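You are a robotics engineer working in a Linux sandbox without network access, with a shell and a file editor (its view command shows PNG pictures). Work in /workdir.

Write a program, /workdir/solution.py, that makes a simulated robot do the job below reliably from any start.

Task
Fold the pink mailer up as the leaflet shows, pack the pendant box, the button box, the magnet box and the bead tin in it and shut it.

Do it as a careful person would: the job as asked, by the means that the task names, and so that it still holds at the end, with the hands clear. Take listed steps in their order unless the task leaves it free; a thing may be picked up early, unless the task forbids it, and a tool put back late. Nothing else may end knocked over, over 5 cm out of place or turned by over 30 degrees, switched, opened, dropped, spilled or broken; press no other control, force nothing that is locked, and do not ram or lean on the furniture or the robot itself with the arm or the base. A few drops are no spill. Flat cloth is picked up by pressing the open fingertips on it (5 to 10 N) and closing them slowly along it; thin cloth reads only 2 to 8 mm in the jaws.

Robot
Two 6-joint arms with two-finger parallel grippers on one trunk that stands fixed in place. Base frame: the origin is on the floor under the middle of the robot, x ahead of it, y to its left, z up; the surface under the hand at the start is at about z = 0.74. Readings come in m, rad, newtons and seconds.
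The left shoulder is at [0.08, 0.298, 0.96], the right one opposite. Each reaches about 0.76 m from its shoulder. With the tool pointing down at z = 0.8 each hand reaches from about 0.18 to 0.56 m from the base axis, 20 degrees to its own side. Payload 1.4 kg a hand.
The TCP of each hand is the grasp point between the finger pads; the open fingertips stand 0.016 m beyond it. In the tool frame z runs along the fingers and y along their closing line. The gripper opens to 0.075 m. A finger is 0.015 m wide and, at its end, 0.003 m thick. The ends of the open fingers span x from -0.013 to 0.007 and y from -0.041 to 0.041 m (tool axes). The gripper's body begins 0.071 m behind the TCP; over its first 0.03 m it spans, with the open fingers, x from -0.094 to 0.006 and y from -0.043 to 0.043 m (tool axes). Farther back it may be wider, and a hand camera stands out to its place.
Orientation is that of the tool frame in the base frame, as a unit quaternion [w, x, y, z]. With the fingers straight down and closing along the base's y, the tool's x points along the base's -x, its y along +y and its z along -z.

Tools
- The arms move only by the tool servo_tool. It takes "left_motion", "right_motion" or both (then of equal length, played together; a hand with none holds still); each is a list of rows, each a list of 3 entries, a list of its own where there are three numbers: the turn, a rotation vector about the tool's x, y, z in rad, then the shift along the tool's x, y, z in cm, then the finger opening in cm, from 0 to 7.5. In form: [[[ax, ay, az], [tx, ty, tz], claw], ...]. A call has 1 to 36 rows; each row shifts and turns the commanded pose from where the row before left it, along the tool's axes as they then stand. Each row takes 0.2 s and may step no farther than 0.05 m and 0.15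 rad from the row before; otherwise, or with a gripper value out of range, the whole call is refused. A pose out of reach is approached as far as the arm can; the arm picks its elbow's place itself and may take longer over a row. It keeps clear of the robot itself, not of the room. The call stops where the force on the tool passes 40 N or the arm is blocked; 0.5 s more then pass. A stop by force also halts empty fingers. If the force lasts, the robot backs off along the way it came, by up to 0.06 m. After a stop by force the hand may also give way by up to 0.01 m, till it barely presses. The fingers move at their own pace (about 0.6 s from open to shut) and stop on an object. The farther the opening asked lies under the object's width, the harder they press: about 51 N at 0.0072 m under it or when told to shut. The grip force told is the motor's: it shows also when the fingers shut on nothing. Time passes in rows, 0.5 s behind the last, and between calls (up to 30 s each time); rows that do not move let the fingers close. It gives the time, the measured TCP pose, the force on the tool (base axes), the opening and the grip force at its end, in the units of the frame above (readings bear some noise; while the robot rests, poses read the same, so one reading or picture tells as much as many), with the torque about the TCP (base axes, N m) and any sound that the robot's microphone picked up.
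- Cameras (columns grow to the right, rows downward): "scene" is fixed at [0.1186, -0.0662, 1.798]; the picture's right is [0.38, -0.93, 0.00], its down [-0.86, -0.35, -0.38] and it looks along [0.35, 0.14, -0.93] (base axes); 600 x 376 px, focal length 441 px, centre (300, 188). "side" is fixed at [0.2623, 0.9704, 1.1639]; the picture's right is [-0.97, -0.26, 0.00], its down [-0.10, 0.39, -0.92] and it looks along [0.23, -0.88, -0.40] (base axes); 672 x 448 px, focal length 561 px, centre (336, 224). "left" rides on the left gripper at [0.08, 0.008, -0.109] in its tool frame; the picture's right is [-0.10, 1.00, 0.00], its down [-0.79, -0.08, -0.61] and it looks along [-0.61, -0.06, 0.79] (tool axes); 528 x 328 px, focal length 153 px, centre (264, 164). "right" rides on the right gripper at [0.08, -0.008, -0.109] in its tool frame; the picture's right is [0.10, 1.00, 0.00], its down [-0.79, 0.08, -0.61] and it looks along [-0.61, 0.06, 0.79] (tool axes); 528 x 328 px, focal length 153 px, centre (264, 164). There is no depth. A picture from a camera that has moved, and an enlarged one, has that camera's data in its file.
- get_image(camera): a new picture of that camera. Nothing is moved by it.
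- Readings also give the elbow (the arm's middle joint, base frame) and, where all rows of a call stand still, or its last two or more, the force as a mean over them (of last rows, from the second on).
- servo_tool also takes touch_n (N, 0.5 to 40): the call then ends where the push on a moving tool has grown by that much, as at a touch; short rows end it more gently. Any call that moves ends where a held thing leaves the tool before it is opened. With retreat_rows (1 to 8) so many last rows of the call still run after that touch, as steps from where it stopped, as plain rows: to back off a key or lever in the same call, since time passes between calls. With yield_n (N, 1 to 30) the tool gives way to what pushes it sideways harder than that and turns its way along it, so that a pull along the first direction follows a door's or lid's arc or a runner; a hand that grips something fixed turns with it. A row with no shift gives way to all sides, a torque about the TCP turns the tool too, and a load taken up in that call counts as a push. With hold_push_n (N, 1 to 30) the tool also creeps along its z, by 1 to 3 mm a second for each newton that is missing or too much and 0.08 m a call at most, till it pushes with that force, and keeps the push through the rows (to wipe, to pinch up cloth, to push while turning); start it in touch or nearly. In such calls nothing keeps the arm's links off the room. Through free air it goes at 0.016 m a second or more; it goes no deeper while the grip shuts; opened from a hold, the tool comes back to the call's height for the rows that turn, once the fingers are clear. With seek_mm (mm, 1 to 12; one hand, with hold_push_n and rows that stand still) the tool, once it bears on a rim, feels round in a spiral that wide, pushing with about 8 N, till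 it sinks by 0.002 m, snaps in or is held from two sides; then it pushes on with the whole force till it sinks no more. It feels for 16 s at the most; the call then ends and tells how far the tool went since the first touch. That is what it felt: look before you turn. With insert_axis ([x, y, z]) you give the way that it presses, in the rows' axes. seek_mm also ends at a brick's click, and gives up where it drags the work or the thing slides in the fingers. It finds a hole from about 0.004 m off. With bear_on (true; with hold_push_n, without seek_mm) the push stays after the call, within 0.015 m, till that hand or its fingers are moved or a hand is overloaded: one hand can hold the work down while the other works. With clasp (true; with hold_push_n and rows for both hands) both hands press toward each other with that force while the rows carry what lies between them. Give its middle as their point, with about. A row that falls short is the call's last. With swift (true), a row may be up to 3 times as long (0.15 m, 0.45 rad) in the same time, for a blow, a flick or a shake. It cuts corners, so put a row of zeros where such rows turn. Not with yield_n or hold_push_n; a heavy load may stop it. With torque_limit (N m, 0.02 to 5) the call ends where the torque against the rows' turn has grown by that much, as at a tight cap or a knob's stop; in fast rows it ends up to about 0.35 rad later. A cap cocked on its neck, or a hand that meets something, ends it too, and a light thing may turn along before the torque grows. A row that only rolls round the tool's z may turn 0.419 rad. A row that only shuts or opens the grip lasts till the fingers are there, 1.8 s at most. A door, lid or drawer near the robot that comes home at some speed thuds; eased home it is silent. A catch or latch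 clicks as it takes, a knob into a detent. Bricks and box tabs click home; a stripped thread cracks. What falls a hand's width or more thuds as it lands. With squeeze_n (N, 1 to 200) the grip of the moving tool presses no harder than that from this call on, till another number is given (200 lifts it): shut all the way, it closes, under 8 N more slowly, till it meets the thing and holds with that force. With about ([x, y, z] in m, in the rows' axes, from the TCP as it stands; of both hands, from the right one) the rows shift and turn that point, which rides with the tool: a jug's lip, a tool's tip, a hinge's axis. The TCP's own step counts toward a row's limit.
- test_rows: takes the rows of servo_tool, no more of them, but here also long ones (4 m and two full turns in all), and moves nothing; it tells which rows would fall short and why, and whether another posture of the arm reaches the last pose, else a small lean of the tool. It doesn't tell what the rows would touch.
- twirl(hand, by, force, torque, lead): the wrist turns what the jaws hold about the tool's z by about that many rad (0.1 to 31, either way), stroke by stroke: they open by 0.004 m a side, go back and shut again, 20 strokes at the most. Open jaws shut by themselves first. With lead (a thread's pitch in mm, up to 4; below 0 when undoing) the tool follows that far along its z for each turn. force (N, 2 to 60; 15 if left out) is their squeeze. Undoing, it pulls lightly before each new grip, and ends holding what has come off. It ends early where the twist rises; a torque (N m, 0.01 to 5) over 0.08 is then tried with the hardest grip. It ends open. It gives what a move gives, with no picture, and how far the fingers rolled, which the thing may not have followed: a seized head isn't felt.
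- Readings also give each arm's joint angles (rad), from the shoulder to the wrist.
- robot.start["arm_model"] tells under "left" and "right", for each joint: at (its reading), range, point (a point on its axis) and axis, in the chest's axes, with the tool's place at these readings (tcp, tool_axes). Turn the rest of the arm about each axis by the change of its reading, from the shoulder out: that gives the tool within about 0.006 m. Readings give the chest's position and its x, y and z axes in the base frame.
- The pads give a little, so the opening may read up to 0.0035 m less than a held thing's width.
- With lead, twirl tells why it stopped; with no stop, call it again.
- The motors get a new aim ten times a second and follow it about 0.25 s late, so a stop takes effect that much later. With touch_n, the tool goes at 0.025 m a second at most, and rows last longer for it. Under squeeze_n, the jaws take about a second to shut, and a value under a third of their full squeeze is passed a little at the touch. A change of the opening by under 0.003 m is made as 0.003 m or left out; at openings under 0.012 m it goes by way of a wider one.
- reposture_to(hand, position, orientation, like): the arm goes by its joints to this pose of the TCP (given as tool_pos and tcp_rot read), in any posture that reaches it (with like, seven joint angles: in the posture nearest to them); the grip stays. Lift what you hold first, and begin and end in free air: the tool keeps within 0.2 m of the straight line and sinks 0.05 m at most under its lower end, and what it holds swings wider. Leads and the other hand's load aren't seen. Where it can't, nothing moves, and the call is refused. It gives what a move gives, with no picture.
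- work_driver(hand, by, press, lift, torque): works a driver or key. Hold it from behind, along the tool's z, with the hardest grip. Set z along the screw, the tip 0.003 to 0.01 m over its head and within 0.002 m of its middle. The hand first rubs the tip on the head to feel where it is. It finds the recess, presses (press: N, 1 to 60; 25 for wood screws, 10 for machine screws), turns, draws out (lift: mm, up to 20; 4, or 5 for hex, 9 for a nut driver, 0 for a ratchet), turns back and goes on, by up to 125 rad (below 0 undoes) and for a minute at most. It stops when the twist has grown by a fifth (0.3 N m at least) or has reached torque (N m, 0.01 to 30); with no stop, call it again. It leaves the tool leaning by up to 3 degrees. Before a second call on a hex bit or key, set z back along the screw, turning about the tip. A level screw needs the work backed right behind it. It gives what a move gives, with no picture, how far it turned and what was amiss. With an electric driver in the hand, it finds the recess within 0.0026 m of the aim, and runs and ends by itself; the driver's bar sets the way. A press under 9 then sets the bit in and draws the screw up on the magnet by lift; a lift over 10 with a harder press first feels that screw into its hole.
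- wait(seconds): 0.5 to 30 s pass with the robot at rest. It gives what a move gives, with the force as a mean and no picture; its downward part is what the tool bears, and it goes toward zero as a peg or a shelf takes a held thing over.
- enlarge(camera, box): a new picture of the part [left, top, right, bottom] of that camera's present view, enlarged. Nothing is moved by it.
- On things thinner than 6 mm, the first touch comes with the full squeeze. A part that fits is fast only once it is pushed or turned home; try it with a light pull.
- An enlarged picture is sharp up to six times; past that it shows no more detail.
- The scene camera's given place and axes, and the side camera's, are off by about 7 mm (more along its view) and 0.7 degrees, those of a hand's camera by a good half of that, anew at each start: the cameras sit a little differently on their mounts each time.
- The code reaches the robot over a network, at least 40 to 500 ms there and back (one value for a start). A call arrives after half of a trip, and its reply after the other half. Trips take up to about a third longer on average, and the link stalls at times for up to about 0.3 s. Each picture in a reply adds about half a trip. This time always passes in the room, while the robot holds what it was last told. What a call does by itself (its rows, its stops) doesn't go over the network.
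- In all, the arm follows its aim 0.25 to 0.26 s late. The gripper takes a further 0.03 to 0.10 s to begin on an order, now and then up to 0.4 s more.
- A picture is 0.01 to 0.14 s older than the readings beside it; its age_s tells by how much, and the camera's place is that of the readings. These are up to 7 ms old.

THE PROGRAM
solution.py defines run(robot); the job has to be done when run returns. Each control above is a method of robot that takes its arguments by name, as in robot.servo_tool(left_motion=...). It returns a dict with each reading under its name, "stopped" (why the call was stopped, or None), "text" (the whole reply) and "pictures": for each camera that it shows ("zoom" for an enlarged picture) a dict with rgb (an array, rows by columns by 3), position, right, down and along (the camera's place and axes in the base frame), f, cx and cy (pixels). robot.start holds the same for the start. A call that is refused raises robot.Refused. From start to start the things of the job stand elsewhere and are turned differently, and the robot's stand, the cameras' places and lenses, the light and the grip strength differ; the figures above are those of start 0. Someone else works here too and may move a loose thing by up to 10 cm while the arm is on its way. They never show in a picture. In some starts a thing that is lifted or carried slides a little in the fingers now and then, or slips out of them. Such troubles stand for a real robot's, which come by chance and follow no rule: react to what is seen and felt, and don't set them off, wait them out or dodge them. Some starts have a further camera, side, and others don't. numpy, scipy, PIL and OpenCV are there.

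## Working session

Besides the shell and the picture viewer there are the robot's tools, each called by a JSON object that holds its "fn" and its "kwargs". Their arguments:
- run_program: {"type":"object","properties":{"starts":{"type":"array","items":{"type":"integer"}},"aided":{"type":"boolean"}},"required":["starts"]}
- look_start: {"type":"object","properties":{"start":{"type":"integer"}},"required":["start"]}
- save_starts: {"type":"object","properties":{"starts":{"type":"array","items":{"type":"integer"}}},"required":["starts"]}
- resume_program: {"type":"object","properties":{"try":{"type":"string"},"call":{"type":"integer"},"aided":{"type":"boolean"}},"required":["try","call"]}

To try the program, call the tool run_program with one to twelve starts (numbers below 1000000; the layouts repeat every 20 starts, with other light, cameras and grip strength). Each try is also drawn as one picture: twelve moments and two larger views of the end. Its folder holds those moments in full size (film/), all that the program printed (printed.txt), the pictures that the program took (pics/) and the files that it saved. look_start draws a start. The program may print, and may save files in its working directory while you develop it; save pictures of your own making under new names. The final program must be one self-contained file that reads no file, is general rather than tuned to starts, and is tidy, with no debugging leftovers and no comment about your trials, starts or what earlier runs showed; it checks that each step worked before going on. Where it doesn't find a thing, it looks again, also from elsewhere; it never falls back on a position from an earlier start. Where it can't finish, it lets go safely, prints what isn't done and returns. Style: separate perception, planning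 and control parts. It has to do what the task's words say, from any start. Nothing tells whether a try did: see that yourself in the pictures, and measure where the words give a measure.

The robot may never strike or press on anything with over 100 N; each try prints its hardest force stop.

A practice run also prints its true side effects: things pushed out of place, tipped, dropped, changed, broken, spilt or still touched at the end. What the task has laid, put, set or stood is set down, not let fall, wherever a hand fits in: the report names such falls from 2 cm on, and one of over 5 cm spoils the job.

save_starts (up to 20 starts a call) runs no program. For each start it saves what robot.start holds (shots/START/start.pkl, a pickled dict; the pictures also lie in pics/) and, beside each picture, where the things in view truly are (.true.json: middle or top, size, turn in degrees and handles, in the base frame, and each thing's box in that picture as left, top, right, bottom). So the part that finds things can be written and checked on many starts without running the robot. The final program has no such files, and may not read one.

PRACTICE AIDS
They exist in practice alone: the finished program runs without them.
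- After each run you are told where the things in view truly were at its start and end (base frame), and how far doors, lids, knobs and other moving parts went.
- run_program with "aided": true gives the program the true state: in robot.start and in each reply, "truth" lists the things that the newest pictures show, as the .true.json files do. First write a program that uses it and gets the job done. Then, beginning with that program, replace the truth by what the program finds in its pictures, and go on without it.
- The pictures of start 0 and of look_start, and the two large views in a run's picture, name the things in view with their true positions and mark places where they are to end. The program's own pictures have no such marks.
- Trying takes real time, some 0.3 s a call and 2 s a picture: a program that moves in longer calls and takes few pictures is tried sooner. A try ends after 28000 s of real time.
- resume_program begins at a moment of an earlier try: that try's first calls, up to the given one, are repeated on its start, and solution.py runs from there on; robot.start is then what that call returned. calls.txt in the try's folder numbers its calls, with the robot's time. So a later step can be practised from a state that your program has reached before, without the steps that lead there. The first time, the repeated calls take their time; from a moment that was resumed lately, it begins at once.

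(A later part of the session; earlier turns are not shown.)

```bash
cd /workdir; cat src/20_vision.py src/30_eyes.py
```

```text
# ----------------------------------------------------------------------------
# Perception
# ----------------------------------------------------------------------------

class View:
    """A picture with its camera. A hand's camera comes with the hand's pose as it was read."""

    def __init__(self, picture, name="scene", pose=None):
        self.name, self.pose = name, pose
        self.rgb = np.asarray(picture["rgb"], np.float32)
        self.f, self.centre = picture["f"], vec(picture["cx"], picture["cy"])
        self.given = rigid(np.c_[picture["right"], picture["down"], picture["along"]], 1000 * vec(*picture["position"]))
        self.camera = self.given
        self.joints = joints_for(name, pose)[0] if pose else None
        self.hidden = np.zeros(self.rgb.shape[:2], np.uint8)
        smooth = cv2.GaussianBlur(self.rgb, (0, 0), 0.8)
        red, green, blue = np.moveaxis(smooth, -1, 0)
        self.pink = (red + blue - 2 * green) / (red + green + blue + 60)

    def placed(self, errors, play=np.zeros(6)):
        """The camera's true pose, from the known errors and what this picture alone is off by."""
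        if self.pose is None:
            return nudge(errors[self.name] + play, self.given[:3, 3]) @ self.given
        mounted = self.given @ nudge(errors[self.name + " mount"], 0 * UP)
        return nudge(play, self.pose.p) @ misreading(self.name, self.joints, errors[self.name]) @ mounted

    def project(self, points, camera=None):
        camera = self.camera if camera is None else camera
        seen = (np.asarray(points, float) - camera[:3, 3]) @ camera[:3, :3]
        return self.centre + self.f * seen[..., :2] / np.maximum(seen[..., 2:], 1.0)

    def rays(self, pixels):
        flat = (np.asarray(pixels, float) - self.centre) / self.f
        return np.concatenate([flat, np.ones_like(flat[..., :1])], -1) @ self.camera[:3, :3].T

    def on_plane(self, pixels, z):
        rays = self.rays(pixels)
        return self.camera[:3, 3] + rays * ((z - self.camera[2, 3]) / rays[..., 2:])

    def sample(self, image, pixels, order=1, outside=0.0):
        """Pixel (i, j) covers the columns i to i + 1 and the rows j to j + 1."""
        return ndimage.map_coordinates(image, [pixels[..., 1] - 0.5, pixels[..., 0] - 0.5], order=order, cval=outside)

    def hide(self, solids, margin):
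        """Marks what these convex solids cover, widened by a margin in mm."""
        for corners in solids:
            depth = (corners - self.camera[:3, 3]) @ self.camera[:3, 2]
            if (depth > 15).sum() > 2:
                hull = cv2.convexHull(np.clip(self.project(corners[depth > 15]), -5000, 5000).astype(np.int32))
                cv2.fillConvexPoly(self.hidden, hull, 1)
                cv2.polylines(self.hidden, [hull], True, 1, int(np.clip(2 * margin * self.f / depth[depth > 15].mean(), 1, 60)))


def gripper_solids(hand, w):
    """Convex pieces of a gripper, in tool axes."""
    def block(*spans):
        return np.array(np.meshgrid(*spans), float).reshape(3, -1).T

    blade = ([(7, 0, 16), (-3, 0, 16), (7, 3, 16), (-3, 3, 16), (7, 0, -9), (-23, 0, -9), (7, 7, -9), (-23, 5, -9)],
             [(7, 0, -9), (-23, 0, -9), (7, 7, -9), (-23, 5, -9), (7, 0, -46), (-62, 0, -46), (7, 22, -46), (-62, 14, -46)],
             [(7, 0, -46), (-62, 0, -46), (7, 22, -46), (-62, 14, -46), (7, 0, -71), (7, 30, -71), (-92, 0, -58), (-92, 18, -71)])
    solids = [np.array(piece, float) * (1, f, 1) + (0, f * w / 2, 0) for f in (1, -1) for piece in blade]
    stalk = -8 * SIDE[hand]
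    return solids + [block((-90, 6), (-45, 45), (-88, -71)), block((-73, -15), (-29, 29), (-135, -88)),
                     block((-20, 85), (stalk - 6, stalk + 6), (-134, -120)), block((70, 106), (stalk - 14, stalk + 14), (-135, -105))]


def arm_solids(hand, pose):
    """Convex pieces of a whole arm, in the world."""
    def rod(a, b, radius):
        ring = np.array([(cos(t), sin(t), 0) for t in range(0, 360, 45)]) @ axes(vec(*b) - a, vec(3, 5, 8)).T * radius * 1.08
        return np.r_[ring + a, ring + b]

    frames = links(hand, joints_for(hand, pose)[0])
    rods = ((1, (0, 0, 0), (0, 0, 264), 34), (1, (0, -48, 264), (0, 48, 264), 34), (2, (0, 0, 0), (-60, 0, 55), 33),
            (2, (-60, 0, 45), (-60, 0, 245), 28), (3, (0, -35, 0), (0, 35, 0), 30), (3, (25, 0, -20), (25, 0, -55), 28),
            (3, (38, 0, -74), (92, 0, -74), 29), (4, (0, 0, 28), (0, 0, -36), 30))
    return ([apply(frames[link], rod(a, b, radius)) for link, a, b, radius in rods]
            + [apply(rigid(pose.R, pose.p), piece) for piece in gripper_solids(hand, pose.w)])


class Slab:
    """A panel as a convex solid, with points along the outlines of its two faces."""

    def __init__(self, name):
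        outline = PANELS[name].outline
        folds = [p for n, p in PANELS.items() if p.parent and name in (n, p.parent)]
        planes, pink, points, tangents = [(0, 0, 1, -BOARD), (0, 0, -1, 0)], [True, True], [], []
        for a, b in zip(outline, np.roll(outline, -1, 0)):
            along = unit(b - a)
            out = vec(along[1], -along[0])
            out *= np.sign(out @ (a - outline.mean(0)))
            planes.append((*out, 0, -out @ a))
            pink.append(any(abs(out @ p.outward) > 0.999 and abs((a - p.fold) @ p.outward) < 1 for p in folds))
            count = int(np.linalg.norm(b - a) / 5)
            for share in (np.arange(count) + 0.5) / max(count, 1):
                x, y = a + share * (b - a)
                if not (name == "front" and abs(x) < 13 and y < -RIM + 1 or name.endswith("inner") and abs(y) < 11):
                    points += [(x, y, 0), (x, y, BOARD)]
                    tangents += [(*along, 0)] * 2
        self.planes, self.pink = np.array(planes, float), np.array(pink)
        self.points, self.tangents = np.reshape(points, (-1, 3)), np.reshape(tangents, (-1, 3))


SLABS = {name: Slab(name) for name in PANELS}


def cast(frames, origin, rays):
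    """For each ray, the depth at which it meets the mailer and whether it meets a pink face there."""
    depth, pink = np.full(len(rays), np.inf), np.zeros(len(rays), bool)
    for name, slab in SLABS.items():
        R, p = frames[name][:3, :3], frames[name][:3, 3]
        rate = rays @ (R @ slab.planes[:, :3].T)
        rate[np.abs(rate) < 1e-9] = 1e-9
        crossing = -(slab.planes[:, :3] @ (R.T @ (origin - p)) + slab.planes[:, 3]) / rate
        entering = np.where(rate < 0, crossing, -np.inf)
        enter = entering.max(1)
        hit = (enter < np.where(rate > 0, crossing, np.inf).min(1)) & (enter > 0) & (enter < depth)
        depth[hit], pink[hit] = enter[hit], slab.pink[entering.argmax(1)[hit]]
    return depth, pink


OUTLINE_OWNER = np.array([name for name, slab in SLABS.items() for _ in slab.points])


def outline_points(frames, ahead=0.0):
    return np.concatenate([apply(frames[name], slab.points + ahead * slab.tangents) for name, slab in SLABS.items()])


def pink_borders(view, box):
    """The outline points at which the view should show pink ending: index, pixel, way out of the pink, pixels per mm."""
    frames = box.panel_frames()
    points = outline_points(frames)
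    pixels = view.project(points)
    tangents = view.project(outline_points(frames, 1.0)) - pixels
    length = np.linalg.norm(tangents, axis=1)
    depth = (points - view.camera[:3, 3]) @ view.camera[:3, 2]
    index = np.flatnonzero((depth > 25) & (length * depth / view.f > 0.25) & (view.sample(view.hidden, pixels, 0, 1) == 0))
    pixels, depth = pixels[index], depth[index]
    normals = tangents[index, ::-1] * (1, -1) / length[index, None]
    wide = np.maximum(1.5, 2.6 * view.f / depth)[:, None]
    sides = [cast(frames, view.camera[:3, 3], view.rays(pixels + step * normals)) for step in (-wide, -1.5, -0.3, 0.3, 1.5, wide)]
    far, pink = np.array([side[0] for side in sides]), np.array([side[1] for side in sides])
    slit = pink[0] & pink[5] & (np.abs(far[0] - depth) < 10) & (np.abs(far[5] - depth) < 10)
    keep = (np.minimum(far[2], far[3]) > depth - 6) & (pink[1] == pink[2]) & (pink[3] == pink[4]) & (pink[2] != pink[3]) & ~slit
    return index[keep], pixels[keep], (normals * np.where(pink[2], 1, -1)[:, None])[keep], view.f / depth[keep]


def find_steps(view, pixels, normals, reach):
    """Along each normal, within reach (pixels), the offset of the best fall from pink, and its strength."""
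    offsets = np.arange(-int(reach.max()) - 2, int(reach.max()) + 3)
    line = pixels[:, None] + offsets[:, None] * normals[:, None]
    across = normals[:, None, ::-1] * (1, -1)
    profile = sum(view.sample(view.pink, line + k * across) for k in (-1.5, 0, 1.5)) / 3
    fall = profile[:, :-2] - profile[:, 2:]
    fall[view.sample(view.hidden, line[:, 1:-1], 0, 1) > 0] = 0
    merit = np.minimum(fall, 0.08 + fall / 10) * np.exp(-(offsets[1:-1] / reach[:, None]) ** 2)
    merit[:, [0, -1]] = -1
    merit[:, 1:-1][(fall[:, 1:-1] < fall[:, :-2]) | (fall[:, 1:-1] < fall[:, 2:])] = -1
    rows, best = np.arange(len(pixels)), np.clip(merit.argmax(1), 1, fall.shape[1] - 2)
    before, peak, after = (fall[rows, best + k] for k in (-1, 0, 1))
    fine = np.clip((after - before) / np.maximum(2 * (2 * peak - before - after), 1e-6), -0.5, 0.5)
    found = offsets[1:-1][best] + fine
    return found, np.where(np.abs(found) <= reach, np.clip((peak - 0.012) / 0.03, 0, 1), 0)


class Fit:
    """Fits the mailer, and if asked the robot's errors, to the borders of the pink in some views.

    spread names the mailer's unknowns ("x", "y", "yaw" or a panel) with the standard deviations of their first
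    guesses. With doubt, the covariance of the errors that LEARNED lists, these are fitted too."""

    LEARNED = [("scene", k) for k in range(6)] + [(hand, k) for hand in HANDS for k in range(9)]
    PLAY = vec(1.2, 1.2, 1.0, 0.2, 0.2, 0.2)  # of a hand's camera, from picture to picture

    def __init__(self, box, views, errors, spread, doubt=None):
        self.start, self.views, self.known = box.copy(), views, errors
        spread = {**spread, **{(i, k): self.PLAY[k] for i, view in enumerate(views) if view.pose for k in range(6)}}
        self.names, self.prior = list(spread), np.diag(vec(*spread.values()) ** -2.0)
        if doubt is not None:
            self.names, self.prior = self.LEARNED + self.names, linalg.block_diag(np.linalg.inv(doubt), self.prior)
        self.values = np.zeros(len(self.names))

    def state(self, values):
        """The mailer, the errors, and each view's play."""
        box, errors = self.start.copy(), {name: known.copy() for name, known in self.known.items()}
        errors.update({i: np.zeros(6) for i in range(len(self.views))})
        for name, value in zip(self.names, values):
            if isinstance(name, tuple):
                errors[name[0]][name[1]] += value
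            elif name in box.folds:
                box.folds[name] += value
            elif name == "yaw":
                box.yaw += value
            else:
                box.origin["xyz".index(name)] += value
        return box, errors

    def measure(self, reach):
        """Looks for each border within reach (mm). Gives their outline indices, misses (pixels),
        tolerances, strengths, and how the misses change with the unknowns."""
        self.box, self.errors = self.state(self.values)
        points = outline_points(self.box.panel_frames())
        others = [self.state(self.values + 0.1 * e) for e in np.eye(len(self.names))]
        shifts = {k: outline_points(box.panel_frames()) for k, (box, _) in enumerate(others) if isinstance(self.names[k], str)}
        found = [(np.zeros(0, int), *np.zeros((3, 0)), np.zeros((0, len(self.names))))]
        for i, view in enumerate(self.views):
            view.camera = view.placed(self.errors, self.errors[i])
            index, pixels, normals, scale = pink_borders(view, self.box)
            if len(index):
                offsets, strength = find_steps(view, pixels, normals, np.clip(reach * scale, 2.5, 80))
                slopes = np.zeros((len(index), len(self.names)))
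                for k, (name, (_, errors)) in enumerate(zip(self.names, others)):
                    if k in shifts:
                        slopes[:, k] = ((view.project(shifts[k][index]) - pixels) * normals).sum(1) / 0.1
                    elif name[0] in (i, view.name):
                        slopes[:, k] = ((view.project(points[index], view.placed(errors, errors[i])) - pixels) * normals).sum(1) / 0.1
                found.append((index, -offsets, np.hypot(0.5, max(reach / 3, 0.8) * scale), strength, slopes))
        return [np.concatenate(part) for part in zip(*found)]

    def refine(self, reaches=(14, 10, 6, 4, 2.5, 2.5)):
        for reach in reaches:
            _, miss, noise, strength, slopes = self.measure(reach)
            step = np.zeros(len(self.names))
            for _ in range(5):
                trust = strength / (1 + ((miss + slopes @ step) / noise) ** 2) ** 2 / (2 * noise) ** 2
                normal = slopes.T @ (slopes * trust[:, None]) + self.prior
                step = -np.linalg.solve(normal, slopes.T @ (trust * miss) + self.prior @ self.values)
            self.values = self.values + step
        self.covariance = np.linalg.inv(normal)
        self.deviation = dict(zip(self.names, np.sqrt(np.diag(self.covariance))))
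        index, miss, noise, strength, _ = self.measure(2.5)
        good = strength * np.exp(-(miss / noise / 1.8) ** 2)
        self.agreement = {name: (good[OUTLINE_OWNER[index] == name].sum(), (OUTLINE_OWNER[index] == name).sum()) for name in PANELS}
        return self

    def score(self, names=PANELS):
        """The share of these panels' expected borders that were found."""
        good, count = np.reshape([self.agreement[name] for name in names], (-1, 2)).sum(0)
        return good / (count + 5)


def finger_outline(w):
    """Points along the open fingers' outline as their own camera sees it, and the outline's direction there."""
    corners = np.array([(6.7, 19.25, -42), (6.7, 6.3, -11), (6.7, 2.2, 14), (6.7, 0, 14), (-7.7, 0, 14), (-26.1, 0, -11), (-39.2, 0, -32)])
    sides = ((0, np.linspace(0.1, 0.85, 8)), (1, np.linspace(0.2, 0.85, 5)), (2, [0.5, 0.6]),
             (4, np.linspace(0.15, 0.9, 6)), (5, np.linspace(0.2, 0.9, 4)))
    points = np.array([corners[k] + t * (corners[k + 1] - corners[k]) for k, shares in sides for t in shares]) + (0, w / 2, 0)
    along = np.array([unit(corners[k + 1] - corners[k]) for k, shares in sides for _ in shares])
    return np.r_[points, points * (1, -1, 1)], np.r_[along, along * (-1, 1, -1)]


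def fit_mount(views):
    """How a hand's camera sits off its given place, from where it shows the open fingers."""
    view, mount = views[0], np.zeros(6)
    light = cv2.GaussianBlur(np.mean([v.rgb.max(2) for v in views], 0), (0, 0), 0.6)
    points, along = finger_outline(view.pose.w)
    in_tool = np.linalg.inv(rigid(view.pose.R, view.pose.p)) @ view.given

    def seen(values, ahead=0):
        return view.project(points + ahead * along, in_tool @ nudge(values, 0 * UP))

    for reach in (10, 6, 3, 2.5):
        normals = np.array([unit(t[::-1] * (-1, 1)) for t in seen(mount, 1) - seen(mount)])
        offsets = np.arange(-reach, reach + 0.01, 0.25)
        profile = view.sample(light, seen(mount)[:, None] + offsets[:, None] * normals[:, None])
        rise = profile[:, 4:] - profile[:, :-4]
        found = seen(mount) + offsets[2:-2][rise.argmax(1), None] * normals
        strength = np.clip((rise.max(1) - 6) / 12, 0, 1)
        mount = optimize.least_squares(lambda m: np.r_[((seen(m) - found) * normals).sum(1) * strength / 0.5, m / (2, 2, 5, 0.3, 0.3, 0.3)],
                                       mount, loss="soft_l1").x
    return mount


class Plan:
    """The table as seen from straight above, in cells of some mm: rows along x, columns along y."""

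    def __init__(self, cell):
        self.cell, self.low = cell, vec(-50, -700)
        x, y = np.meshgrid(np.arange(-50, 950, cell), np.arange(-700, 750, cell), indexing="ij")
        self.places = np.stack([x, y], -1) + cell / 2

    def draw(self, view, image, z=TABLE):
        """A picture's values in each cell, and whether the view shows the cell."""
        pixels = view.project(np.concatenate([self.places, np.full_like(self.places[..., :1], z)], -1))
        layers = [view.sample(layer, pixels) for layer in np.moveaxis(np.atleast_3d(image), -1, 0)]
        return np.squeeze(np.stack(layers, -1)), view.sample(view.hidden, pixels, 0, 1) == 0


def search_blank(view):
    """Where the flat blank's shape best matches the pink in a view of the whole table."""
    plan, best, half = Plan(5.0), (-np.inf, None), 70
    pink, shown = plan.draw(view, view.pink)
    votes = (np.clip((pink - np.median(pink[shown]) - 0.05) / 0.025, -1, 1) * shown).astype(np.float32)
    votes = np.pad(votes, half)
    for yaw in range(-180, 180, 3):
        shape = np.zeros((2 * half + 1, 2 * half + 1), np.float32)
        for panel in PANELS.values():
            cells = panel.outline @ turn(yaw * UP)[:2, :2].T / plan.cell + half
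            cv2.fillPoly(shape, [np.round(cells[:, ::-1] * 8).astype(np.int32)], 1, shift=3)
        match = cv2.matchTemplate(votes, shape, cv2.TM_CCORR)
        if match.max() > best[0]:
            best = match.max(), Mailer((*plan.places[np.unravel_index(match.argmax(), match.shape)], TABLE), yaw)
    return best[1]


class Eyes:
    """Takes the pictures, learns the errors of the cameras and the arms, and follows the mailer."""

    def __init__(self, arms):
        self.arms, self.errors = arms, arms.errors
        start = arms.robot.start["pictures"]
        self.errors["scene"] = np.zeros(6)
        self.doubt = np.diag(vec(5, 5, 8, 0.5, 0.5, 0.5, *[7, 7, 4, 0.6, 1, 1, 1.8, 1.8, 2] * 2) ** 2)
        self.whole = View(start["scene"])
        self.open_hand = {hand: [View(start[hand], hand, arms.as_read(hand))] for hand in HANDS}
        for hand in HANDS:
            self.errors[hand + " mount"] = fit_mount(self.open_hand[hand])

    def prepare(self, picture, name):
        """A view with its camera set right and the arms hidden."""
        view = View(picture, name, self.arms.as_read(name) if name in HANDS else None)
        view.camera = view.placed(self.errors)
        for hand in HANDS:
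            solids = arm_solids(hand, self.arms.pose(hand))
            view.hide(solids[8:16] if hand == name else solids, 3 if hand == name else 10)
        return view

    def take(self, name):
        return self.prepare(self.arms.call("get_image", camera=name)["pictures"][name], name)

    def close_up(self, points, margin=30):
        """An enlarged view of these points by the scene camera."""
        height, width = self.whole.hidden.shape
        corners = np.concatenate([points + margin * vec(x, y, 0) for x in (-1, 1) for y in (-1, 1)])
        pixels = self.whole.project(corners, self.whole.placed(self.errors))
        low, high = np.clip([pixels.min(0), pixels.max(0)], 0, (width, height)).astype(int).tolist()
        return self.prepare(self.arms.call("enlarge", camera="scene", box=low + high)["pictures"]["zoom"], "scene")

    def views(self, box, hands=HANDS):
        return [self.close_up(outline_points(box.panel_frames()))] + [self.take(hand) for hand in hands]

    def find_flat(self, box=None):
        """The flat blank, or None. Each sight of it also tells more about the errors."""
        for guess in (box, None) if box else (None,):
            guess = guess or search_blank(self.take("scene"))
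            views = self.views(guess)
            fit = Fit(guess, views, self.errors, {"x": 25, "y": 25, "yaw": 5}, self.doubt).refine((30, 20, 14, 10, 6, 4, 2.5, 2.5))
            seen(self, fit)
            if fit.score() > 0.5:
                self.errors.update({name: fit.errors[name] for name in ("scene",) + HANDS})
                self.doubt = fit.covariance[:len(self.doubt), :len(self.doubt)]
                return fit.box
        return None

    def follow(self, box, spread):
        views = self.views(box)
        fit = Fit(box, views, self.errors, {"x": 10, "y": 10, "yaw": 3, **spread}).refine((20, 14, 10, 6, 4, 2.5, 2.5))
        seen(self, fit)
        return fit.box
```

```bash
cd /workdir; cat dev/devx.py dev/dry.py dev/mk.sh dev/lg.sh dev/card.py dev/model.py
```

```text
# ---- development aids
import os, sys, glob, pickle, builtins, time
np.set_printoptions(precision=1,suppress=True,linewidth=220)
def log(*a):
    if os.environ.get('DRY'): builtins.print(*a); return
    with open('log.txt','a') as f: builtins.print(*a,file=f)
def startno():
    m=re.search(r'start(\d+)',os.getcwd()); return int(m.group(1)) if m else int(os.environ.get('START',16))
TN={'front wall':'front','back wall':'back','lid':'lid','tuck flap':'tuck'}
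for _h in HANDS: TN.update({_h+' front ear':_h+' front ear',_h+' back ear':_h+' back ear',_h+' lid wing':_h+' wing',_h+' outer wall':_h+' outer',_h+' wall top':_h+' top',_h+' inner wall':_h+' inner'})
def short(n): return {'front':'FW','back':'BW','lid':'LID','tuck':'TK'}.get(n) or ''.join(w[0] for w in n.split()).upper()
class Spy:
    """wraps the robot: keeps truth, counts calls, records"""
    def __init__(s,robot):
        s.r=robot; s.start=robot.start; s.Refused=robot.Refused; s.n=0; s.things={}; s.fresh={}; s.rec=[]; s.note(robot.start); s.last=robot.start
    def note(s,r):
        if r.get('truth'):
            s.fresh={t['name']:t for t in r['truth']}; s.things.update(s.fresh)
    def folds(s,fresh=True): return {TN[n[12:]]:t['now'] for n,t in (s.fresh if fresh else s.things).items() if 'now' in t and n[12:] in TN}
    def __getattr__(s,name):
        def f(**k):
            r=getattr(s.r,name)(**k); s.n+=1; s.note(r)
            if 'time' in r: s.last=r
            extra=[l for l in r['text'].split('\n') if l and not re.match(r'(time|left_|right_|chest|left joints|right joints|stops so far|picture|camera)',l) and 'changed by as much' not in l]
            if extra and name not in('get_image','enlarge'): log('   [%d]'%s.n,' / '.join(extra)[:260])
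            return r
        return f
def truth(s):
    """true base pose in my frame"""
    m=s.fresh.get('pink mailer')
    if not m: return None
    G=s.__dict__.get('gauge',np.eye(4)); return apply(G,np.array(m['centre'])*1000),m['yaw']+np.degrees(np.arctan2(G[1,0],G[0,0])),m['tilt']
def say(job,tag,*hands):
    if os.environ.get('DRY'): return
    s=job.arms.robot; a=job.arms; o='%d t%.0f %s'%(s.n,a.reading['time'],tag); b=job.box; M=b.frame()[:3,:3]
    I=lambda v:','.join('%d'%x for x in np.round(v))
    for h in hands:
        f=0
        if isinstance(h,tuple): h,f=h
        p=a.pose(h); o+=' |%s %s lag %s F %s'%(h[0],I(b.local(fingertip(p,f))),I(a.lag(h)@M),I(a.force(h)@M))+(' w%.0f'%p.w if p.w>2 else '')
    m=truth(s)
    if m:
        d=b.local(m[0]); dy=wrap(m[1]-b.yaw)
        if np.abs(d[:2]).max()>1.5 or abs(dy)>.6 or m[2]: o+=' |box %s %+.0f t%s'%(I(d),dy,m[2])
    seen=s.__dict__.setdefault('said',{}); ch={n:v for n,v in s.folds().items() if abs(v-seen.get(n,0))>1.5}; seen.update(ch)
    log(o,'|',' '.join('%s=%.0f'%(short(n),v) for n,v in ch.items()))
def seen(eyes,fit):
    s=eyes.arms.robot; m=s.fresh.get('pink mailer'); b=fit.box; o='   see %d (%.0f,%.0f,%.1f) sc %.2f'%(s.n,*b.origin[:2],b.yaw,fit.score())
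    if m and 'scene' in [n[0] for n in fit.names]:
        s.gauge=b.frame()@np.linalg.inv(Mailer((m['centre'][0]*1000,m['centre'][1]*1000,TABLE),m['yaw']).frame())
    elif m: t=truth(s); o+=' miss %s %.1f'%(b.local(t[0])[:2],wrap(t[1]-b.yaw))
    T=s.folds(False)
    o+=' '+' '.join('%s=%.0f/%.0f'%(short(n),v,T.get(n,0)) for n,v in b.folds.items() if (n in fit.names and abs(v)>3) or abs(v-T.get(n,0))>3)
    log(o)
    s.looks=s.__dict__.get('looks',0)+1
    pickle.dump(dict(views=[dict(rgb=v.rgb.astype(np.uint8),f=v.f,centre=v.centre,given=v.given,name=v.name,pose=v.pose and tuple(v.pose),hidden=np.packbits(v.hidden)) for v in fit.views],errors=fit.known,
        start=(fit.start.origin,fit.start.yaw,fit.start.folds),truth=truth(s),folds=T,things=s.things,gauge=s.__dict__.get('gauge')),open('see_%03d.pkl'%s.n,'wb'))
def tipped(job,a): job.tipped=a
def moving(job,*names): job.moving=names
def snap(job,X=(0,0,50),size=450,cam='side'):
    s=job.arms.robot
    if os.environ.get('DRY'): return s.snap(job)
    if 'cams' not in s.__dict__: s.cams=dict(s.start['pictures'])
    if cam not in s.cams or cam in HANDS: 
        try: s.cams[cam]=s.get_image(camera=cam)['pictures'][cam]
        except s.Refused: return snap(job,X,size,'scene')
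        if cam in HANDS: return
    p=s.cams[cam]; d=job.box.world(X)/1000-p['position']; z=d@p['along']; H,W=p['rgb'].shape[:2]
    u=np.array([p['cx']+p['f']*(d@p['right'])/z,p['cy']+p['f']*(d@p['down'])/z]); hh=min(H/2,size/2000*p['f']/z); hw=hh*W/H
    u=np.clip(u,[hw,hh],[W-hw,H-hh]); s.enlarge(camera=cam,box=[int(u[0]-hw),int(u[1]-hh),int(u[0]+hw),int(u[1]+hh)])
def checkpoint(job,tag):
    s=job.arms.robot
    if os.environ.get('DRY'): log('== ',tag); return
    st=dict(tag=tag,n=s.n,time=job.arms.reading['time'],told={h:tuple(v) for h,v in job.arms.told.items()},errors=job.arms.errors,doubt=job.eyes.doubt,gauge=s.__dict__.get('gauge'),whole=job.eyes.whole.__dict__,box=job.box and (job.box.origin,job.box.yaw,job.box.folds),things=s.things,said=s.__dict__.get('said',{}),
            cams={k:v for k,v in s.__dict__.get('cams',s.start['pictures']).items() if k in('side','scene')},extra={k:v for k,v in job.__dict__.items() if k in('items','scene')})
    pickle.dump(st,open('ck_%03d_%s_t%.2f.pkl'%(s.n,tag,st['time']),'wb')); log('== checkpoint',tag,'call',s.n,'t%.0f'%st['time'])
def begin(robot):
    s=Spy(robot); t=robot.start['time']
    if t<1: return Job(s),None
    best=None
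    for f in sorted(glob.glob('/workdir/runs/*_start%d/ck_*.pkl'%startno()),reverse=True):
        tt=float(f.split('_t')[-1][:-4])
        if best is None or abs(tt-t)<abs(best[0]-t)-1e-6: best=tt,f
    st=pickle.load(open(best[1],'rb')); assert abs(st['time']-t)<2.5,(st['time'],t)
    job=Job.__new__(Job); a=job.arms=Arms(s); a.errors=st['errors']; a.told={h:Pose(*v) for h,v in st['told'].items()}
    e=job.eyes=Eyes.__new__(Eyes); e.arms=a; e.errors=a.errors; e.doubt=st['doubt']; e.whole=View.__new__(View); e.whole.__dict__.update(st['whole'])
    job.box=Mailer(*st['box']); s.things={**st['things'],**s.things}; s.said=st['said']; s.cams=st['cams']; s.n=st['n']; s.gauge=st['gauge']; job.__dict__.update(st['extra'])
    log('resumed at',st['tag'],st['n']); return job,st['tag']
def stages(job,at,steps):
    names=[n for n,f in steps]; stop=open('/workdir/dev/stop').read().strip() if not os.environ.get('DRY') else ''
    for n,f in steps[names.index(at) if at else 0:]:
        checkpoint(job,n)
        if n==stop: return
        f()
    checkpoint(job,'end')
def loadsee(f):
    d=pickle.load(open(f,'rb')); V=[]
    for x in d['views']:
        v=View(dict(rgb=x['rgb'],f=x['f'],cx=x['centre'][0],cy=x['centre'][1],right=x['given'][:3,0],down=x['given'][:3,1],along=x['given'][:3,2],position=x['given'][:3,3]/1000),x['name'],x['pose'] and Pose(*x['pose']))
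        v.hidden=np.unpackbits(x['hidden'])[:v.hidden.size].reshape(v.hidden.shape); v.camera=v.placed(d['errors']); V.append(v)
    d['views']=V; d['start']=Mailer(*d['start']); return d
def overlay(view,box,scale=1):
    img=np.ascontiguousarray(np.clip(view.rgb,0,255).astype(np.uint8)[...,::-1]); img[view.hidden>0]=img[view.hidden>0]*.6+np.array([60,0,0])
    img=cv2.resize(img,None,fx=scale,fy=scale,interpolation=cv2.INTER_CUBIC)
    i,px,n,d=pink_borders(view,box)
    if len(i):
        o,w=find_steps(view,px,n,np.clip(2.5*d,2.5,80))
        for p,oo,ww,dd in zip(px,o,w,d): cv2.circle(img,tuple(((p*scale-.5)*16).astype(int)),20,(0,255,0) if ww>.4 and abs(oo)<1.8*np.hypot(.5,.8*dd) else (255,0,0),-1,cv2.LINE_AA,4)
    return img
def loadpic(f):
    import json; from PIL import Image
    d=json.load(open(f[:-4]+'.json')); d['rgb']=np.array(Image.open(f).convert('RGB')); return d
def sheet(ims,cols,out='/workdir/pics/m.png'):
    H=max(i.shape[0] for i in ims); W=max(i.shape[1] for i in ims); ims=[np.pad(i,((0,H-i.shape[0]),(0,W-i.shape[1]),(0,0))) for i in ims]; ims+=[ims[0]*0]*(-len(ims)%cols)
    cv2.imwrite(out,np.vstack([np.hstack(ims[i:i+cols]) for i in range(0,len(ims),cols)]))
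"""dry.py x y yaw [from] : runs solution.py on an ideal robot and reports reach / clearance problems"""
import os,sys; os.environ['DRY']='1'
sys.path[:0]=['/workdir','/workdir/dev']
import numpy as np, cv2, builtins
import card as C, model as M, solution as S
from scipy.spatial.transform import Rotation as Rot
KEY={'front':'FW','back':'BW','lid':'L','tuck':'TF'}
for h in S.HANDS:
    k=h[0].upper(); KEY.update({h+' front ear':k+'FE',h+' back ear':k+'BE',h+' wing':k+'LW',h+' outer':k+'OW',h+' top':k+'WT',h+' inner':k+'IW'})
def F_of(job):
    box=job.box; t=job.__dict__.get('tipped',0); f=dict(box.folds)
    T0=box.frame()@S.nudge(S.vec(0,0,0,0,t,0),S.vec(241,0,0)); T0[:3,3]/=1000
    return C.frames({KEY[n]:v for n,v in f.items()},T0)
def below(names): return [KEY[n] for n in KEY if any(m==n or m in (S.PANELS[n].parent,S.PANELS[S.PANELS[n].parent].parent,'back'*(n=='tuck' or 'wing' in n)) for m in names)]
def report(P,job):
    out={}; B={}; F=F_of(job); skip=below(job.__dict__.get('moving',()))
    for h,p in P.items():
        q,m=S.joints_for(h,p); B[h]=M.bodies(h,np.radians(q),p.w/1000)
        out[h[0]+' ik']=(m-6,'%.0f J%d'%(m,np.argmin(np.minimum(q-S.JOINT_LOW,S.JOINT_HIGH-q))+1))
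        lo=C.lowest([b for b in B[h] if b[0] not in('f+','f-')]); out[h[0]+' low']=((lo[0]-.74)*1000-25,'%.0f %s'%((lo[0]-.74)*1000,lo[1]))
        pts=np.vstack([M.ap(T,s.P) for k,s,T in B[h] if k not in('upper',)]); d=np.maximum(pts[:,0]-.13,np.maximum(.80-pts[:,2],pts[:,2]-.87)).min()*1000
        out[h[0]+' stand']=(d-35,'%.0f'%d)
        for n,v in C.clear(B[h],F).items():
            if n in skip or (v[1] in('f+','f-') and np.abs(F[n][2,2])>.99): continue
            out['%s %s'%(h[0],n)]=(v[0]*1000-5,'%.0f %s'%(v[0]*1000,v[1]))
    d=M.dist(B['left'],B['right']); out['gap']=(d[0]*1000-15,'%.0f %s %s'%(d[0]*1000,d[1],d[2]))
    return out
class Fake:
    class Refused(Exception): pass
    def __init__(s,x,y,yaw):
        s.P={'left':S.Pose(S.vec(290,269,951),S.TOOL_DOWN,75.),'right':S.Pose(S.vec(303,-385,950),S.TOOL_DOWN,75.)}; s.t=0; s.job=None; s.shots=[]; s.on=True
        s.start=s.reply(); s.start['truth']=[dict(name='pink mailer',centre=[x,y,.741],yaw=yaw,tilt=0)]; s.start['pictures']={}
    def reply(s,stopped=None):
        r=dict(time=s.t,text='',stopped=stopped)
        for h,p in s.P.items():
            x,y,z,w=Rot.from_matrix(p.R).as_quat(); low=min(S.fingertip(p,f)[2] for f in(1,-1))
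            r.update({h+'_tool_pos':(p.p+S.UP*max(0,740-low))/1000,h+'_tcp_rot':[w,x,y,z],h+'_grip_width':p.w/1000,h+'_contact_force':[0,0,0]})
        return r
    def wait(s,seconds): s.t+=seconds; return s.reply()
    def real(s): return {h:p._replace(p=p.p+S.UP*max(0,740-min(S.fingertip(p,f)[2] for f in(1,-1)))) for h,p in s.P.items()}
    def servo_tool(s,left_motion=None,right_motion=None,touch_n=None,**k):
        mo={h:m for h,m in(('left',left_motion),('right',right_motion)) if m}; n=len(next(iter(mo.values()))); worst={}; stopped=None; s.t+=.8
        for i in range(n):
            s.t+=.2
            for h,m in mo.items():
                p=s.P[h]; p=S.Pose(p.p+p.R@np.array(m[i][1])*10,p.R@S.turn(np.degrees(m[i][0])),m[i][2]*10)
                low=min(S.fingertip(p,f)[2] for f in(1,-1))
                if touch_n and low<741.5: p=p._replace(p=p.p+S.UP*(741.5-low)); stopped='row %d'%(i+1)
                s.P[h]=p
            if s.on and (i%2==1 or i==n-1 or stopped):
                for key,v in report(s.real(),s.job).items():
                    if v[0]<0 and v[0]<worst.get(key,(0,))[0]: worst[key]=(v[0],v[1]+'@%d/%d'%(i+1,n))
            if stopped: break
        seen=s.__dict__.setdefault('seen',{}); worst={k:v for k,v in worst.items() if v[0]<seen.get(k,3)-3}; seen.update({k:v[0] for k,v in worst.items()})
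        if worst:
            f=sys._getframe()
            while f and (f.f_code.co_name in('servo_tool','f','call','play','move','go','shift','touch_down','settle')): f=f.f_back
            builtins.print('  !%s:%d'%(f.f_code.co_name,f.f_lineno),'; '.join('%s %s'%(k,v[1]) for k,v in worst.items()))
        return s.reply(stopped)
    def snap(s,job):
        if s.on: s.shots.append(({h:(p.p/1000,p.R,p.w/1000) for h,p in s.real().items()},F_of(job)))
if __name__=='__main__':
    x,y,yaw=map(float,sys.argv[1:4]); r=Fake(x,y,yaw); only=sys.argv[4].split(',') if len(sys.argv)>4 else None
    S.say=lambda *a:None; S.snap=lambda job,*a,**k:r.snap(job)
    def ck(job,tag):
        job.moving=()
        r.on=only is None or tag in only; r.seen={}
        if r.on: builtins.print('==',tag,'t%.0f'%r.t)
    S.checkpoint=ck
    class E:
        def __init__(s,a): pass
        def find_flat(s,box=None): return box
        def follow(s,box,*a,**k): return box
    S.Eyes=E; init=S.Job.__init__
    def new(self,*a): init(self,*a); r.job=self; self.box=S.Mailer((x,y,740),yaw)
    S.Job.__init__=new
    S.run(r); builtins.print('time',round(r.t))
    if len(sys.argv)>5:
        im=[C.views(P,F,sys.argv[5],W=330,H=270) for P,F in r.shots]; k=max(1,4//len(sys.argv[5]))
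        im+=[im[0]*0]*(-len(im)%k); cv2.imwrite('/workdir/pics/m.png',np.vstack([np.hstack(im[i:i+k]) for i in range(0,len(im),k)]))
#!/bin/bash
# mk.sh [main] -> solution.py (development build)
cd /workdir; cat src/[0-8]*.py dev/devx.py ${1:-dev/main.py} > solution.py; python3 -m py_compile solution.py
#!/bin/bash
# lg.sh [from-stage] : logs of the newest run
cd /workdir/runs; n=$(ls | tail -1 | cut -d_ -f1)
for d in ${n}_start*; do echo "#### $d"; if [ -n "$1" ]; then sed -n "/checkpoint $1/,\$p" $d/log.txt; else cat $d/log.txt; fi | sed 's/hand out of reach, approached as far as the arm can/OOR/; s/== checkpoint/==/' | cut -c1-200; done
from model import *
def mir(P,sx=1,sy=1): return [(sx*x,sy*y) for x,y in P]
def sym(P): return P+mir(P,-1)[::-1]
def symy(P): return P+mir(P,1,-1)[::-1]
EAR=[(81,55),(123,55),(127,59),(127,110.5),(103,125),(81,127)]
WING=[(73,223.5),(140,198.5),(140,174.5),(127,160),(116.5,150),(98,138.5),(82,133),(73,131.5)]
# name: parent, hinge point, outward direction, outline
PAN={'B':(None,None,None,sym([(83.2,-51.5),(83.2,51.5)])),
 'FW':('B',(0,-51.5),(0,-1),sym([(80.5,-51.5),(80.5,-128.8)])),
 'BW':('B',(0,51.5),(0,1),sym([(80.5,51.5),(80.5,128.8)])),
 'L':('BW',(0,128.8),(0,1),sym([(72.7,128.8),(72.7,228)])),
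 'TF':('L',(0,228),(0,1),sym([(67.5,228),(67.5,281),(66,289),(61.6,295),(55,299.5),(47.5,301)]))}
for n,s in(('L',-1),('R',1)):
    PAN[n+'FE']=('FW',(s*79.8,0),(s,0),mir(EAR,s,-1)); PAN[n+'BE']=('BW',(s*79.8,0),(s,0),mir(EAR,s))
    PAN[n+'LW']=('L',(s*72,0),(s,0),mir(WING,s))
    PAN[n+'OW']=('B',(s*83.2,0),(s,0),mir(symy([(83.2,53),(160.3,53)]),s))
    PAN[n+'WT']=(n+'OW',(s*160.3,0),(s,0),mir(symy([(160.3,53),(167.1,49)]),s))
    PAN[n+'IW']=(n+'WT',(s*167.1,0),(s,0),mir(symy([(167.1,48.7),(241.5,46),(241.5,9),(245,9)]),s))
def frames(ang,T0=np.eye(4)):
    F={}
    for n,(par,p,d,_) in PAN.items():
        if par is None: F[n]=T0; continue
        R=rv(np.array([d[1],-d[0],0])*rad(ang.get(n,0))); c=np.array([p[0],p[1],1.5])/1000
        F[n]=F[par]@T(R,c-R@c)
    return F
def _grid(P,step=4):
    P=np.array(P,float); o=[a+(b-a)*t for a,b in zip(P,np.roll(P,-1,0)) for t in np.linspace(0,1,int(np.linalg.norm(b-a)/2)+2)]
    o+=[(x,y) for x in np.arange(P[:,0].min(),P[:,0].max(),step) for y in np.arange(P[:,1].min(),P[:,1].max(),step) if cv2.pointPolygonTest(P.astype(np.float32),(float(x),float(y)),False)>0]
    return np.c_[np.array(o),np.full(len(o),1.5)]/1000
GRID={n:_grid(v[3]) for n,v in PAN.items()}
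def clear(B,F,only=None):
    """distance from the arm's bodies to each panel's surface"""
    o={}
    for n in (only or F):
        P=ap(F[n],GRID[n]); best=(.05,None)
        for k,s,Tb in B:
            Q=ap(np.linalg.inv(Tb),P); Q=Q[np.linalg.norm(Q-s.c,axis=1)<s.r+.05]
            if len(Q): best=min(best,(float(s.sd(Q).min())-.0015,k),key=lambda t:t[0])
        o[n]=best
    return o
def lowest(B): return min((float(ap(Tb,s.P)[:,2].min()),k) for k,s,Tb in B)
def cam(pos,at,f=700,W=600,H=450,up=(0,0,1)):
    a=unit(np.array(at)-pos); r=unit(np.cross(a,up)); return dict(position=np.array(pos,float),along=a,right=r,down=np.cross(a,r),f=f,cx=W/2,cy=H/2,size=(H,W))
def render(c,arms,F,extra=()):
    H,W=c['size']; img=np.full((H,W,3),235,np.uint8); Z=np.full((H,W),1e9)
    tris=[]
    for polys,col in arms+list(extra):
        for p in polys: tris+=[(t,col) for t in p[ConvexHull(p).simplices]]
    for n,Tn in F.items():
        P=np.array(PAN[n][3],float); p=ap(Tn,np.r_[np.c_[P,np.zeros(len(P))],np.c_[P,np.full(len(P),3)]]/1000)
        tris+=[(t,(170,150,255) if n[-1]!='E' else (120,170,255)) for t in p[ConvexHull(p).simplices]]
    for t,col in tris:
        d=(t-c['position'])@c['along']
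        if d.min()<.02: continue
        u=proj(c,t); x0,y0=np.maximum(np.floor(u.min(0)).astype(int),0); x1,y1=np.minimum(np.ceil(u.max(0)).astype(int)+1,(W,H))
        A=np.r_[u.T,np.ones((1,3))]
        if x1<=x0 or y1<=y0 or abs(np.linalg.det(A))<1e-6: continue
        X,Y=np.meshgrid(np.arange(x0,x1),np.arange(y0,y1)); b=np.stack([X,Y,np.ones_like(X)],-1)@np.linalg.inv(A).T
        z=1/np.maximum(b@(1/d),1e-9); m=(b.min(-1)>=-1e-6)&(z<Z[y0:y1,x0:x1])
        nn=unit(np.cross(t[1]-t[0],t[2]-t[0])); Z[y0:y1,x0:x1][m]=z[m]
        img[y0:y1,x0:x1][m]=np.array(col)*(.45+.55*abs(nn@unit([.3,.5,.8])))
    e=(np.abs(np.diff(Z,axis=0,prepend=Z[:1]))>.006)|(np.abs(np.diff(Z,axis=1,prepend=Z[:,:1]))>.006); img[e]=30
    return img
def views(poses,F,which='fs',W=420,H=340):
    arms=[(arm(h,ik(h,p,R)[0],w),(230,170,120) if h=='left' else (130,220,130)) for h,(p,R,w) in poses.items()]
    c=F['B'][:3,3]+[0,0,.09]; V={'f':(-.9,0,.25),'s':(0,.9,.15),'r':(0,-.9,.15),'t':(-.02,0,1),'b':(.9,0,.3),'d':(-.6,.5,.5)}
    return np.hstack([render(cam(c+V[k],c,f=W*1.9,W=W,H=H),arms,F) for k in which])
def place(x,y,yaw=-90): return T(rz(rad(yaw)),(x,y,.74))
def pose(T0,X,z,x,w=0,f=0):
    """tool pose with the tip (of finger f=+-1, or the middle) at X (mm, mailer frame)"""
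    R=frame(T0[:3,:3]@np.array(z,float),T0[:3,:3]@np.array(x,float))
    return ap(T0,np.array(X)/1000)-R@[.002,f*w/2,.016],R,w
def check(tag,F,**P):
    o=tag; B={}
    for h,(p,R,w) in P.items():
        q,m=ik(h,p,R); B[h]=bodies(h,q,w); c=clear(B[h],F); lo=lowest([b for b in B[h] if b[0] not in('f+','f-')])
        o+=' | %s ik %.2f(J%d) low %.0f %s'%(h[0],m,np.argmin(np.minimum(q-LO,HI-q))+1,(lo[0]-.74)*1000,' '.join('%s:%s=%.0f'%(n,v[1],v[0]*1000) for n,v in c.items() if v[0]<.008))
    if len(B)==2: d=dist(B['left'],B['right']); o+=' | gap %.0f %s %s'%(d[0]*1000,d[1],d[2])
    print(o)
import sys; sys.path.insert(0,'/workdir/dev')
from lib0 import *
from scipy.spatial import ConvexHull
import cv2
def T(R=np.eye(3),p=(0,0,0)):
    M=np.eye(4); M[:3,:3]=R; M[:3,3]=p; return M
def ap(M,P): return np.asarray(P)@M[:3,:3].T+M[:3,3]
def box(x0,x1,y0,y1,z0,z1): return np.array([[x,y,z] for x in(x0,x1) for y in(y0,y1) for z in(z0,z1)])/1000
def cyl(a,b,r,n=12):
    a=np.array(a,float);b=np.array(b,float); d=unit(b-a); u=unit(np.cross(d,[.3,.5,.81])); v=np.cross(d,u)
    c=[r*(np.cos(t)*u+np.sin(t)*v) for t in np.arange(n)*2*np.pi/n]
    return np.array([p+k for p in(a,b) for k in c])/1000
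def fk(hand,q):
    Y=T(rz(q[0]),(0.06,0.3*SIDE[hand],0.96)); U=Y@T(ry(q[1]),(0.02,0,0)); F=U@T(ry(q[2]),(0,0,.264))
    J4=F@T(ry(q[3]-np.pi),(-.06,0,.245)); J5=J4@T(rx(q[4]),(0,0,-.074)); Rt=rz(q[5])@R0
    return dict(upper=U,fore=F,j4=J4,j5=J5,tool=J5@T(Rt,Rt@[0.044,0,0.1663]))
def finger(s,w):
    """convex pieces of one finger (mm), inner face at y=s*w/2"""
    P=[[(7,0,16),(-3,0,16),(7,3,16),(-3,3,16),(7,0,-9),(-23,0,-9),(7,7,-9),(-23,5,-9)],
       [(7,0,-9),(-23,0,-9),(7,7,-9),(-23,5,-9),(7,0,-46),(-62,0,-46),(7,22,-46),(-62,14,-46)],
       [(7,0,-46),(-62,0,-46),(7,22,-46),(-62,14,-46),(7,0,-71),(7,30,-71),(-92,0,-58),(-92,18,-58),(-92,0,-71),(-92,18,-71)]]
    return [(np.array(p,float)*[1,s,1]+[0,s*w*500,0])/1000 for p in P]
def parts(hand,w):
    s=SIDE[hand]
    out=[('upper',cyl((0,0,0),(0,0,264),32)),('upper',cyl((0,-48,264),(0,48,264),33)),
     ('fore',cyl((0,0,0),(-60,0,55),33)),('fore',cyl((-60,0,45),(-60,0,245),26)),('fore',cyl((-60,-35,245),(-60,35,245),30)),
     ('j4',cyl((0,-33,0),(0,33,0),29)),('j4',box(0,50,-25,25,-50,-25)),('j4',cyl((38,0,-74),(92,0,-74),29)),('j5',cyl((0,0,28),(0,0,-36),30)),
     ('tool',cyl((-44,0,-135),(-44,0,-88),29)),('tool',box(-90,6,-45,45,-88,-71)),('tool',box(-90,-72,-15,15,-110,-88)),
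     ('tool',cyl((-20,0,-128),(85,8*s,-125),6,6)),('tool',cyl((82,8*s,-112),(94,8*s,-128),14,6))]
    for k in(1,-1): out+=[('tool',p) for p in finger(k,w)]
    return out
def arm(hand,q,w):
    f=fk(hand,q); return [ap(f[l],p) for l,p in parts(hand,w)]
def draw(img,pic,polys,col=(0,255,0)):
    for p in polys:
        if ((p-pic['position'])@pic['along']).min()<.01: continue
        u=cv2.convexHull((proj(pic,p)*16).astype(np.int32)); cv2.polylines(img,[u],True,col,1,cv2.LINE_AA,4)
    return img

from scipy import ndimage
class Solid:
    """signed distance grid and surface points of a set of convex pieces"""
    def __init__(s,polys,h=.002,pad=.05,step=.006):
        A=np.vstack(polys); s.lo=A.min(0)-pad; s.h=h; n=np.ceil((A.max(0)+pad-s.lo)/h).astype(int)+1
        G=np.stack(np.meshgrid(*[s.lo[i]+h*np.arange(n[i]) for i in range(3)],indexing='ij'),-1).astype(np.float32)
        d=np.full(n,1.,np.float32); pts=[]
        for p in polys:
            H=ConvexHull(p); E=np.unique(H.equations.round(6),axis=0).astype(np.float32); dd=np.full(n,-1.,np.float32)
            for e in E: dd=np.maximum(dd,G@e[:3]+e[3])
            d=np.minimum(d,dd)
            for t in p[H.simplices]:
                k=int(np.ceil(max(np.linalg.norm(t[i]-t[i-1]) for i in range(3))/step*1.5))
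                pts+=[(t[0]*i+t[1]*j+t[2]*(k-i-j))/k for i in range(k+1) for j in range(k+1-i)]
        e=ndimage.distance_transform_edt(d>h/2)*h; s.d=np.where(d>3*h,np.maximum(d,e),d).astype(np.float32); s.pad=pad
        pts=np.vstack([A,np.array(pts)]); pts=pts[s.sd(pts)>-.0015]
        _,i=np.unique(np.round(pts/step).astype(int),axis=0,return_index=True); s.P=np.vstack([A,pts[i]]); s.c=(A.min(0)+A.max(0))/2; s.r=np.linalg.norm(A-s.c,axis=1).max()
    def sd(s,P): return np.minimum(ndimage.map_coordinates(s.d,((P-s.lo)/s.h).T,order=1,cval=s.pad),s.pad)
def _solids():
    f='/tmp/solids.pkl'
    if os.path.exists(f) and os.path.getmtime(f)>os.path.getmtime('/workdir/dev/model.py'): return pickle.load(open(f,'rb'))
    P=parts('left',0)[:-6]; S={k:Solid([p for l,p in P if l==k],h=.003 if k in('upper','fore') else .002) for k in('upper','fore','j4','j5','tool')}
    S['toolR']=Solid([p for l,p in parts('right',0)[:-6] if l=='tool'])
    S['f+']=Solid(finger(1,0),h=.0015,step=.003); S['f-']=Solid(finger(-1,0),h=.0015,step=.003)
    pickle.dump(S,open(f,'wb')); return S
_S=None
def bodies(hand,q,w):
    global _S
    if _S is None: _S=_solids()
    f=fk(hand,q); o=[(k,_S[k+'R' if k=='tool' and hand=='right' else k],f[k]) for k in('upper','fore','j4','j5','tool')]
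    return o+[('f+',_S['f+'],f['tool']@T(p=(0,w/2,0))),('f-',_S['f-'],f['tool']@T(p=(0,-w/2,0)))]
def dist(A,B):
    best=(.05,None,None)
    for na,a,Ta in A:
        for nb,b,Tb in B:
            if np.linalg.norm(ap(Ta,a.c)-ap(Tb,b.c))-a.r-b.r>best[0]: continue
            d=b.sd(ap(np.linalg.inv(Tb)@Ta,a.P)).min() if len(a.P)<len(b.P) else a.sd(ap(np.linalg.inv(Ta)@Tb,b.P)).min()
            if d<best[0]: best=(float(d),na,nb)
    return best
def gap(L,R):
    return dist(bodies('left',ik('left',L[0],L[1])[0],L[2]),bodies('right',ik('right',R[0],R[1])[0],R[2]))
```

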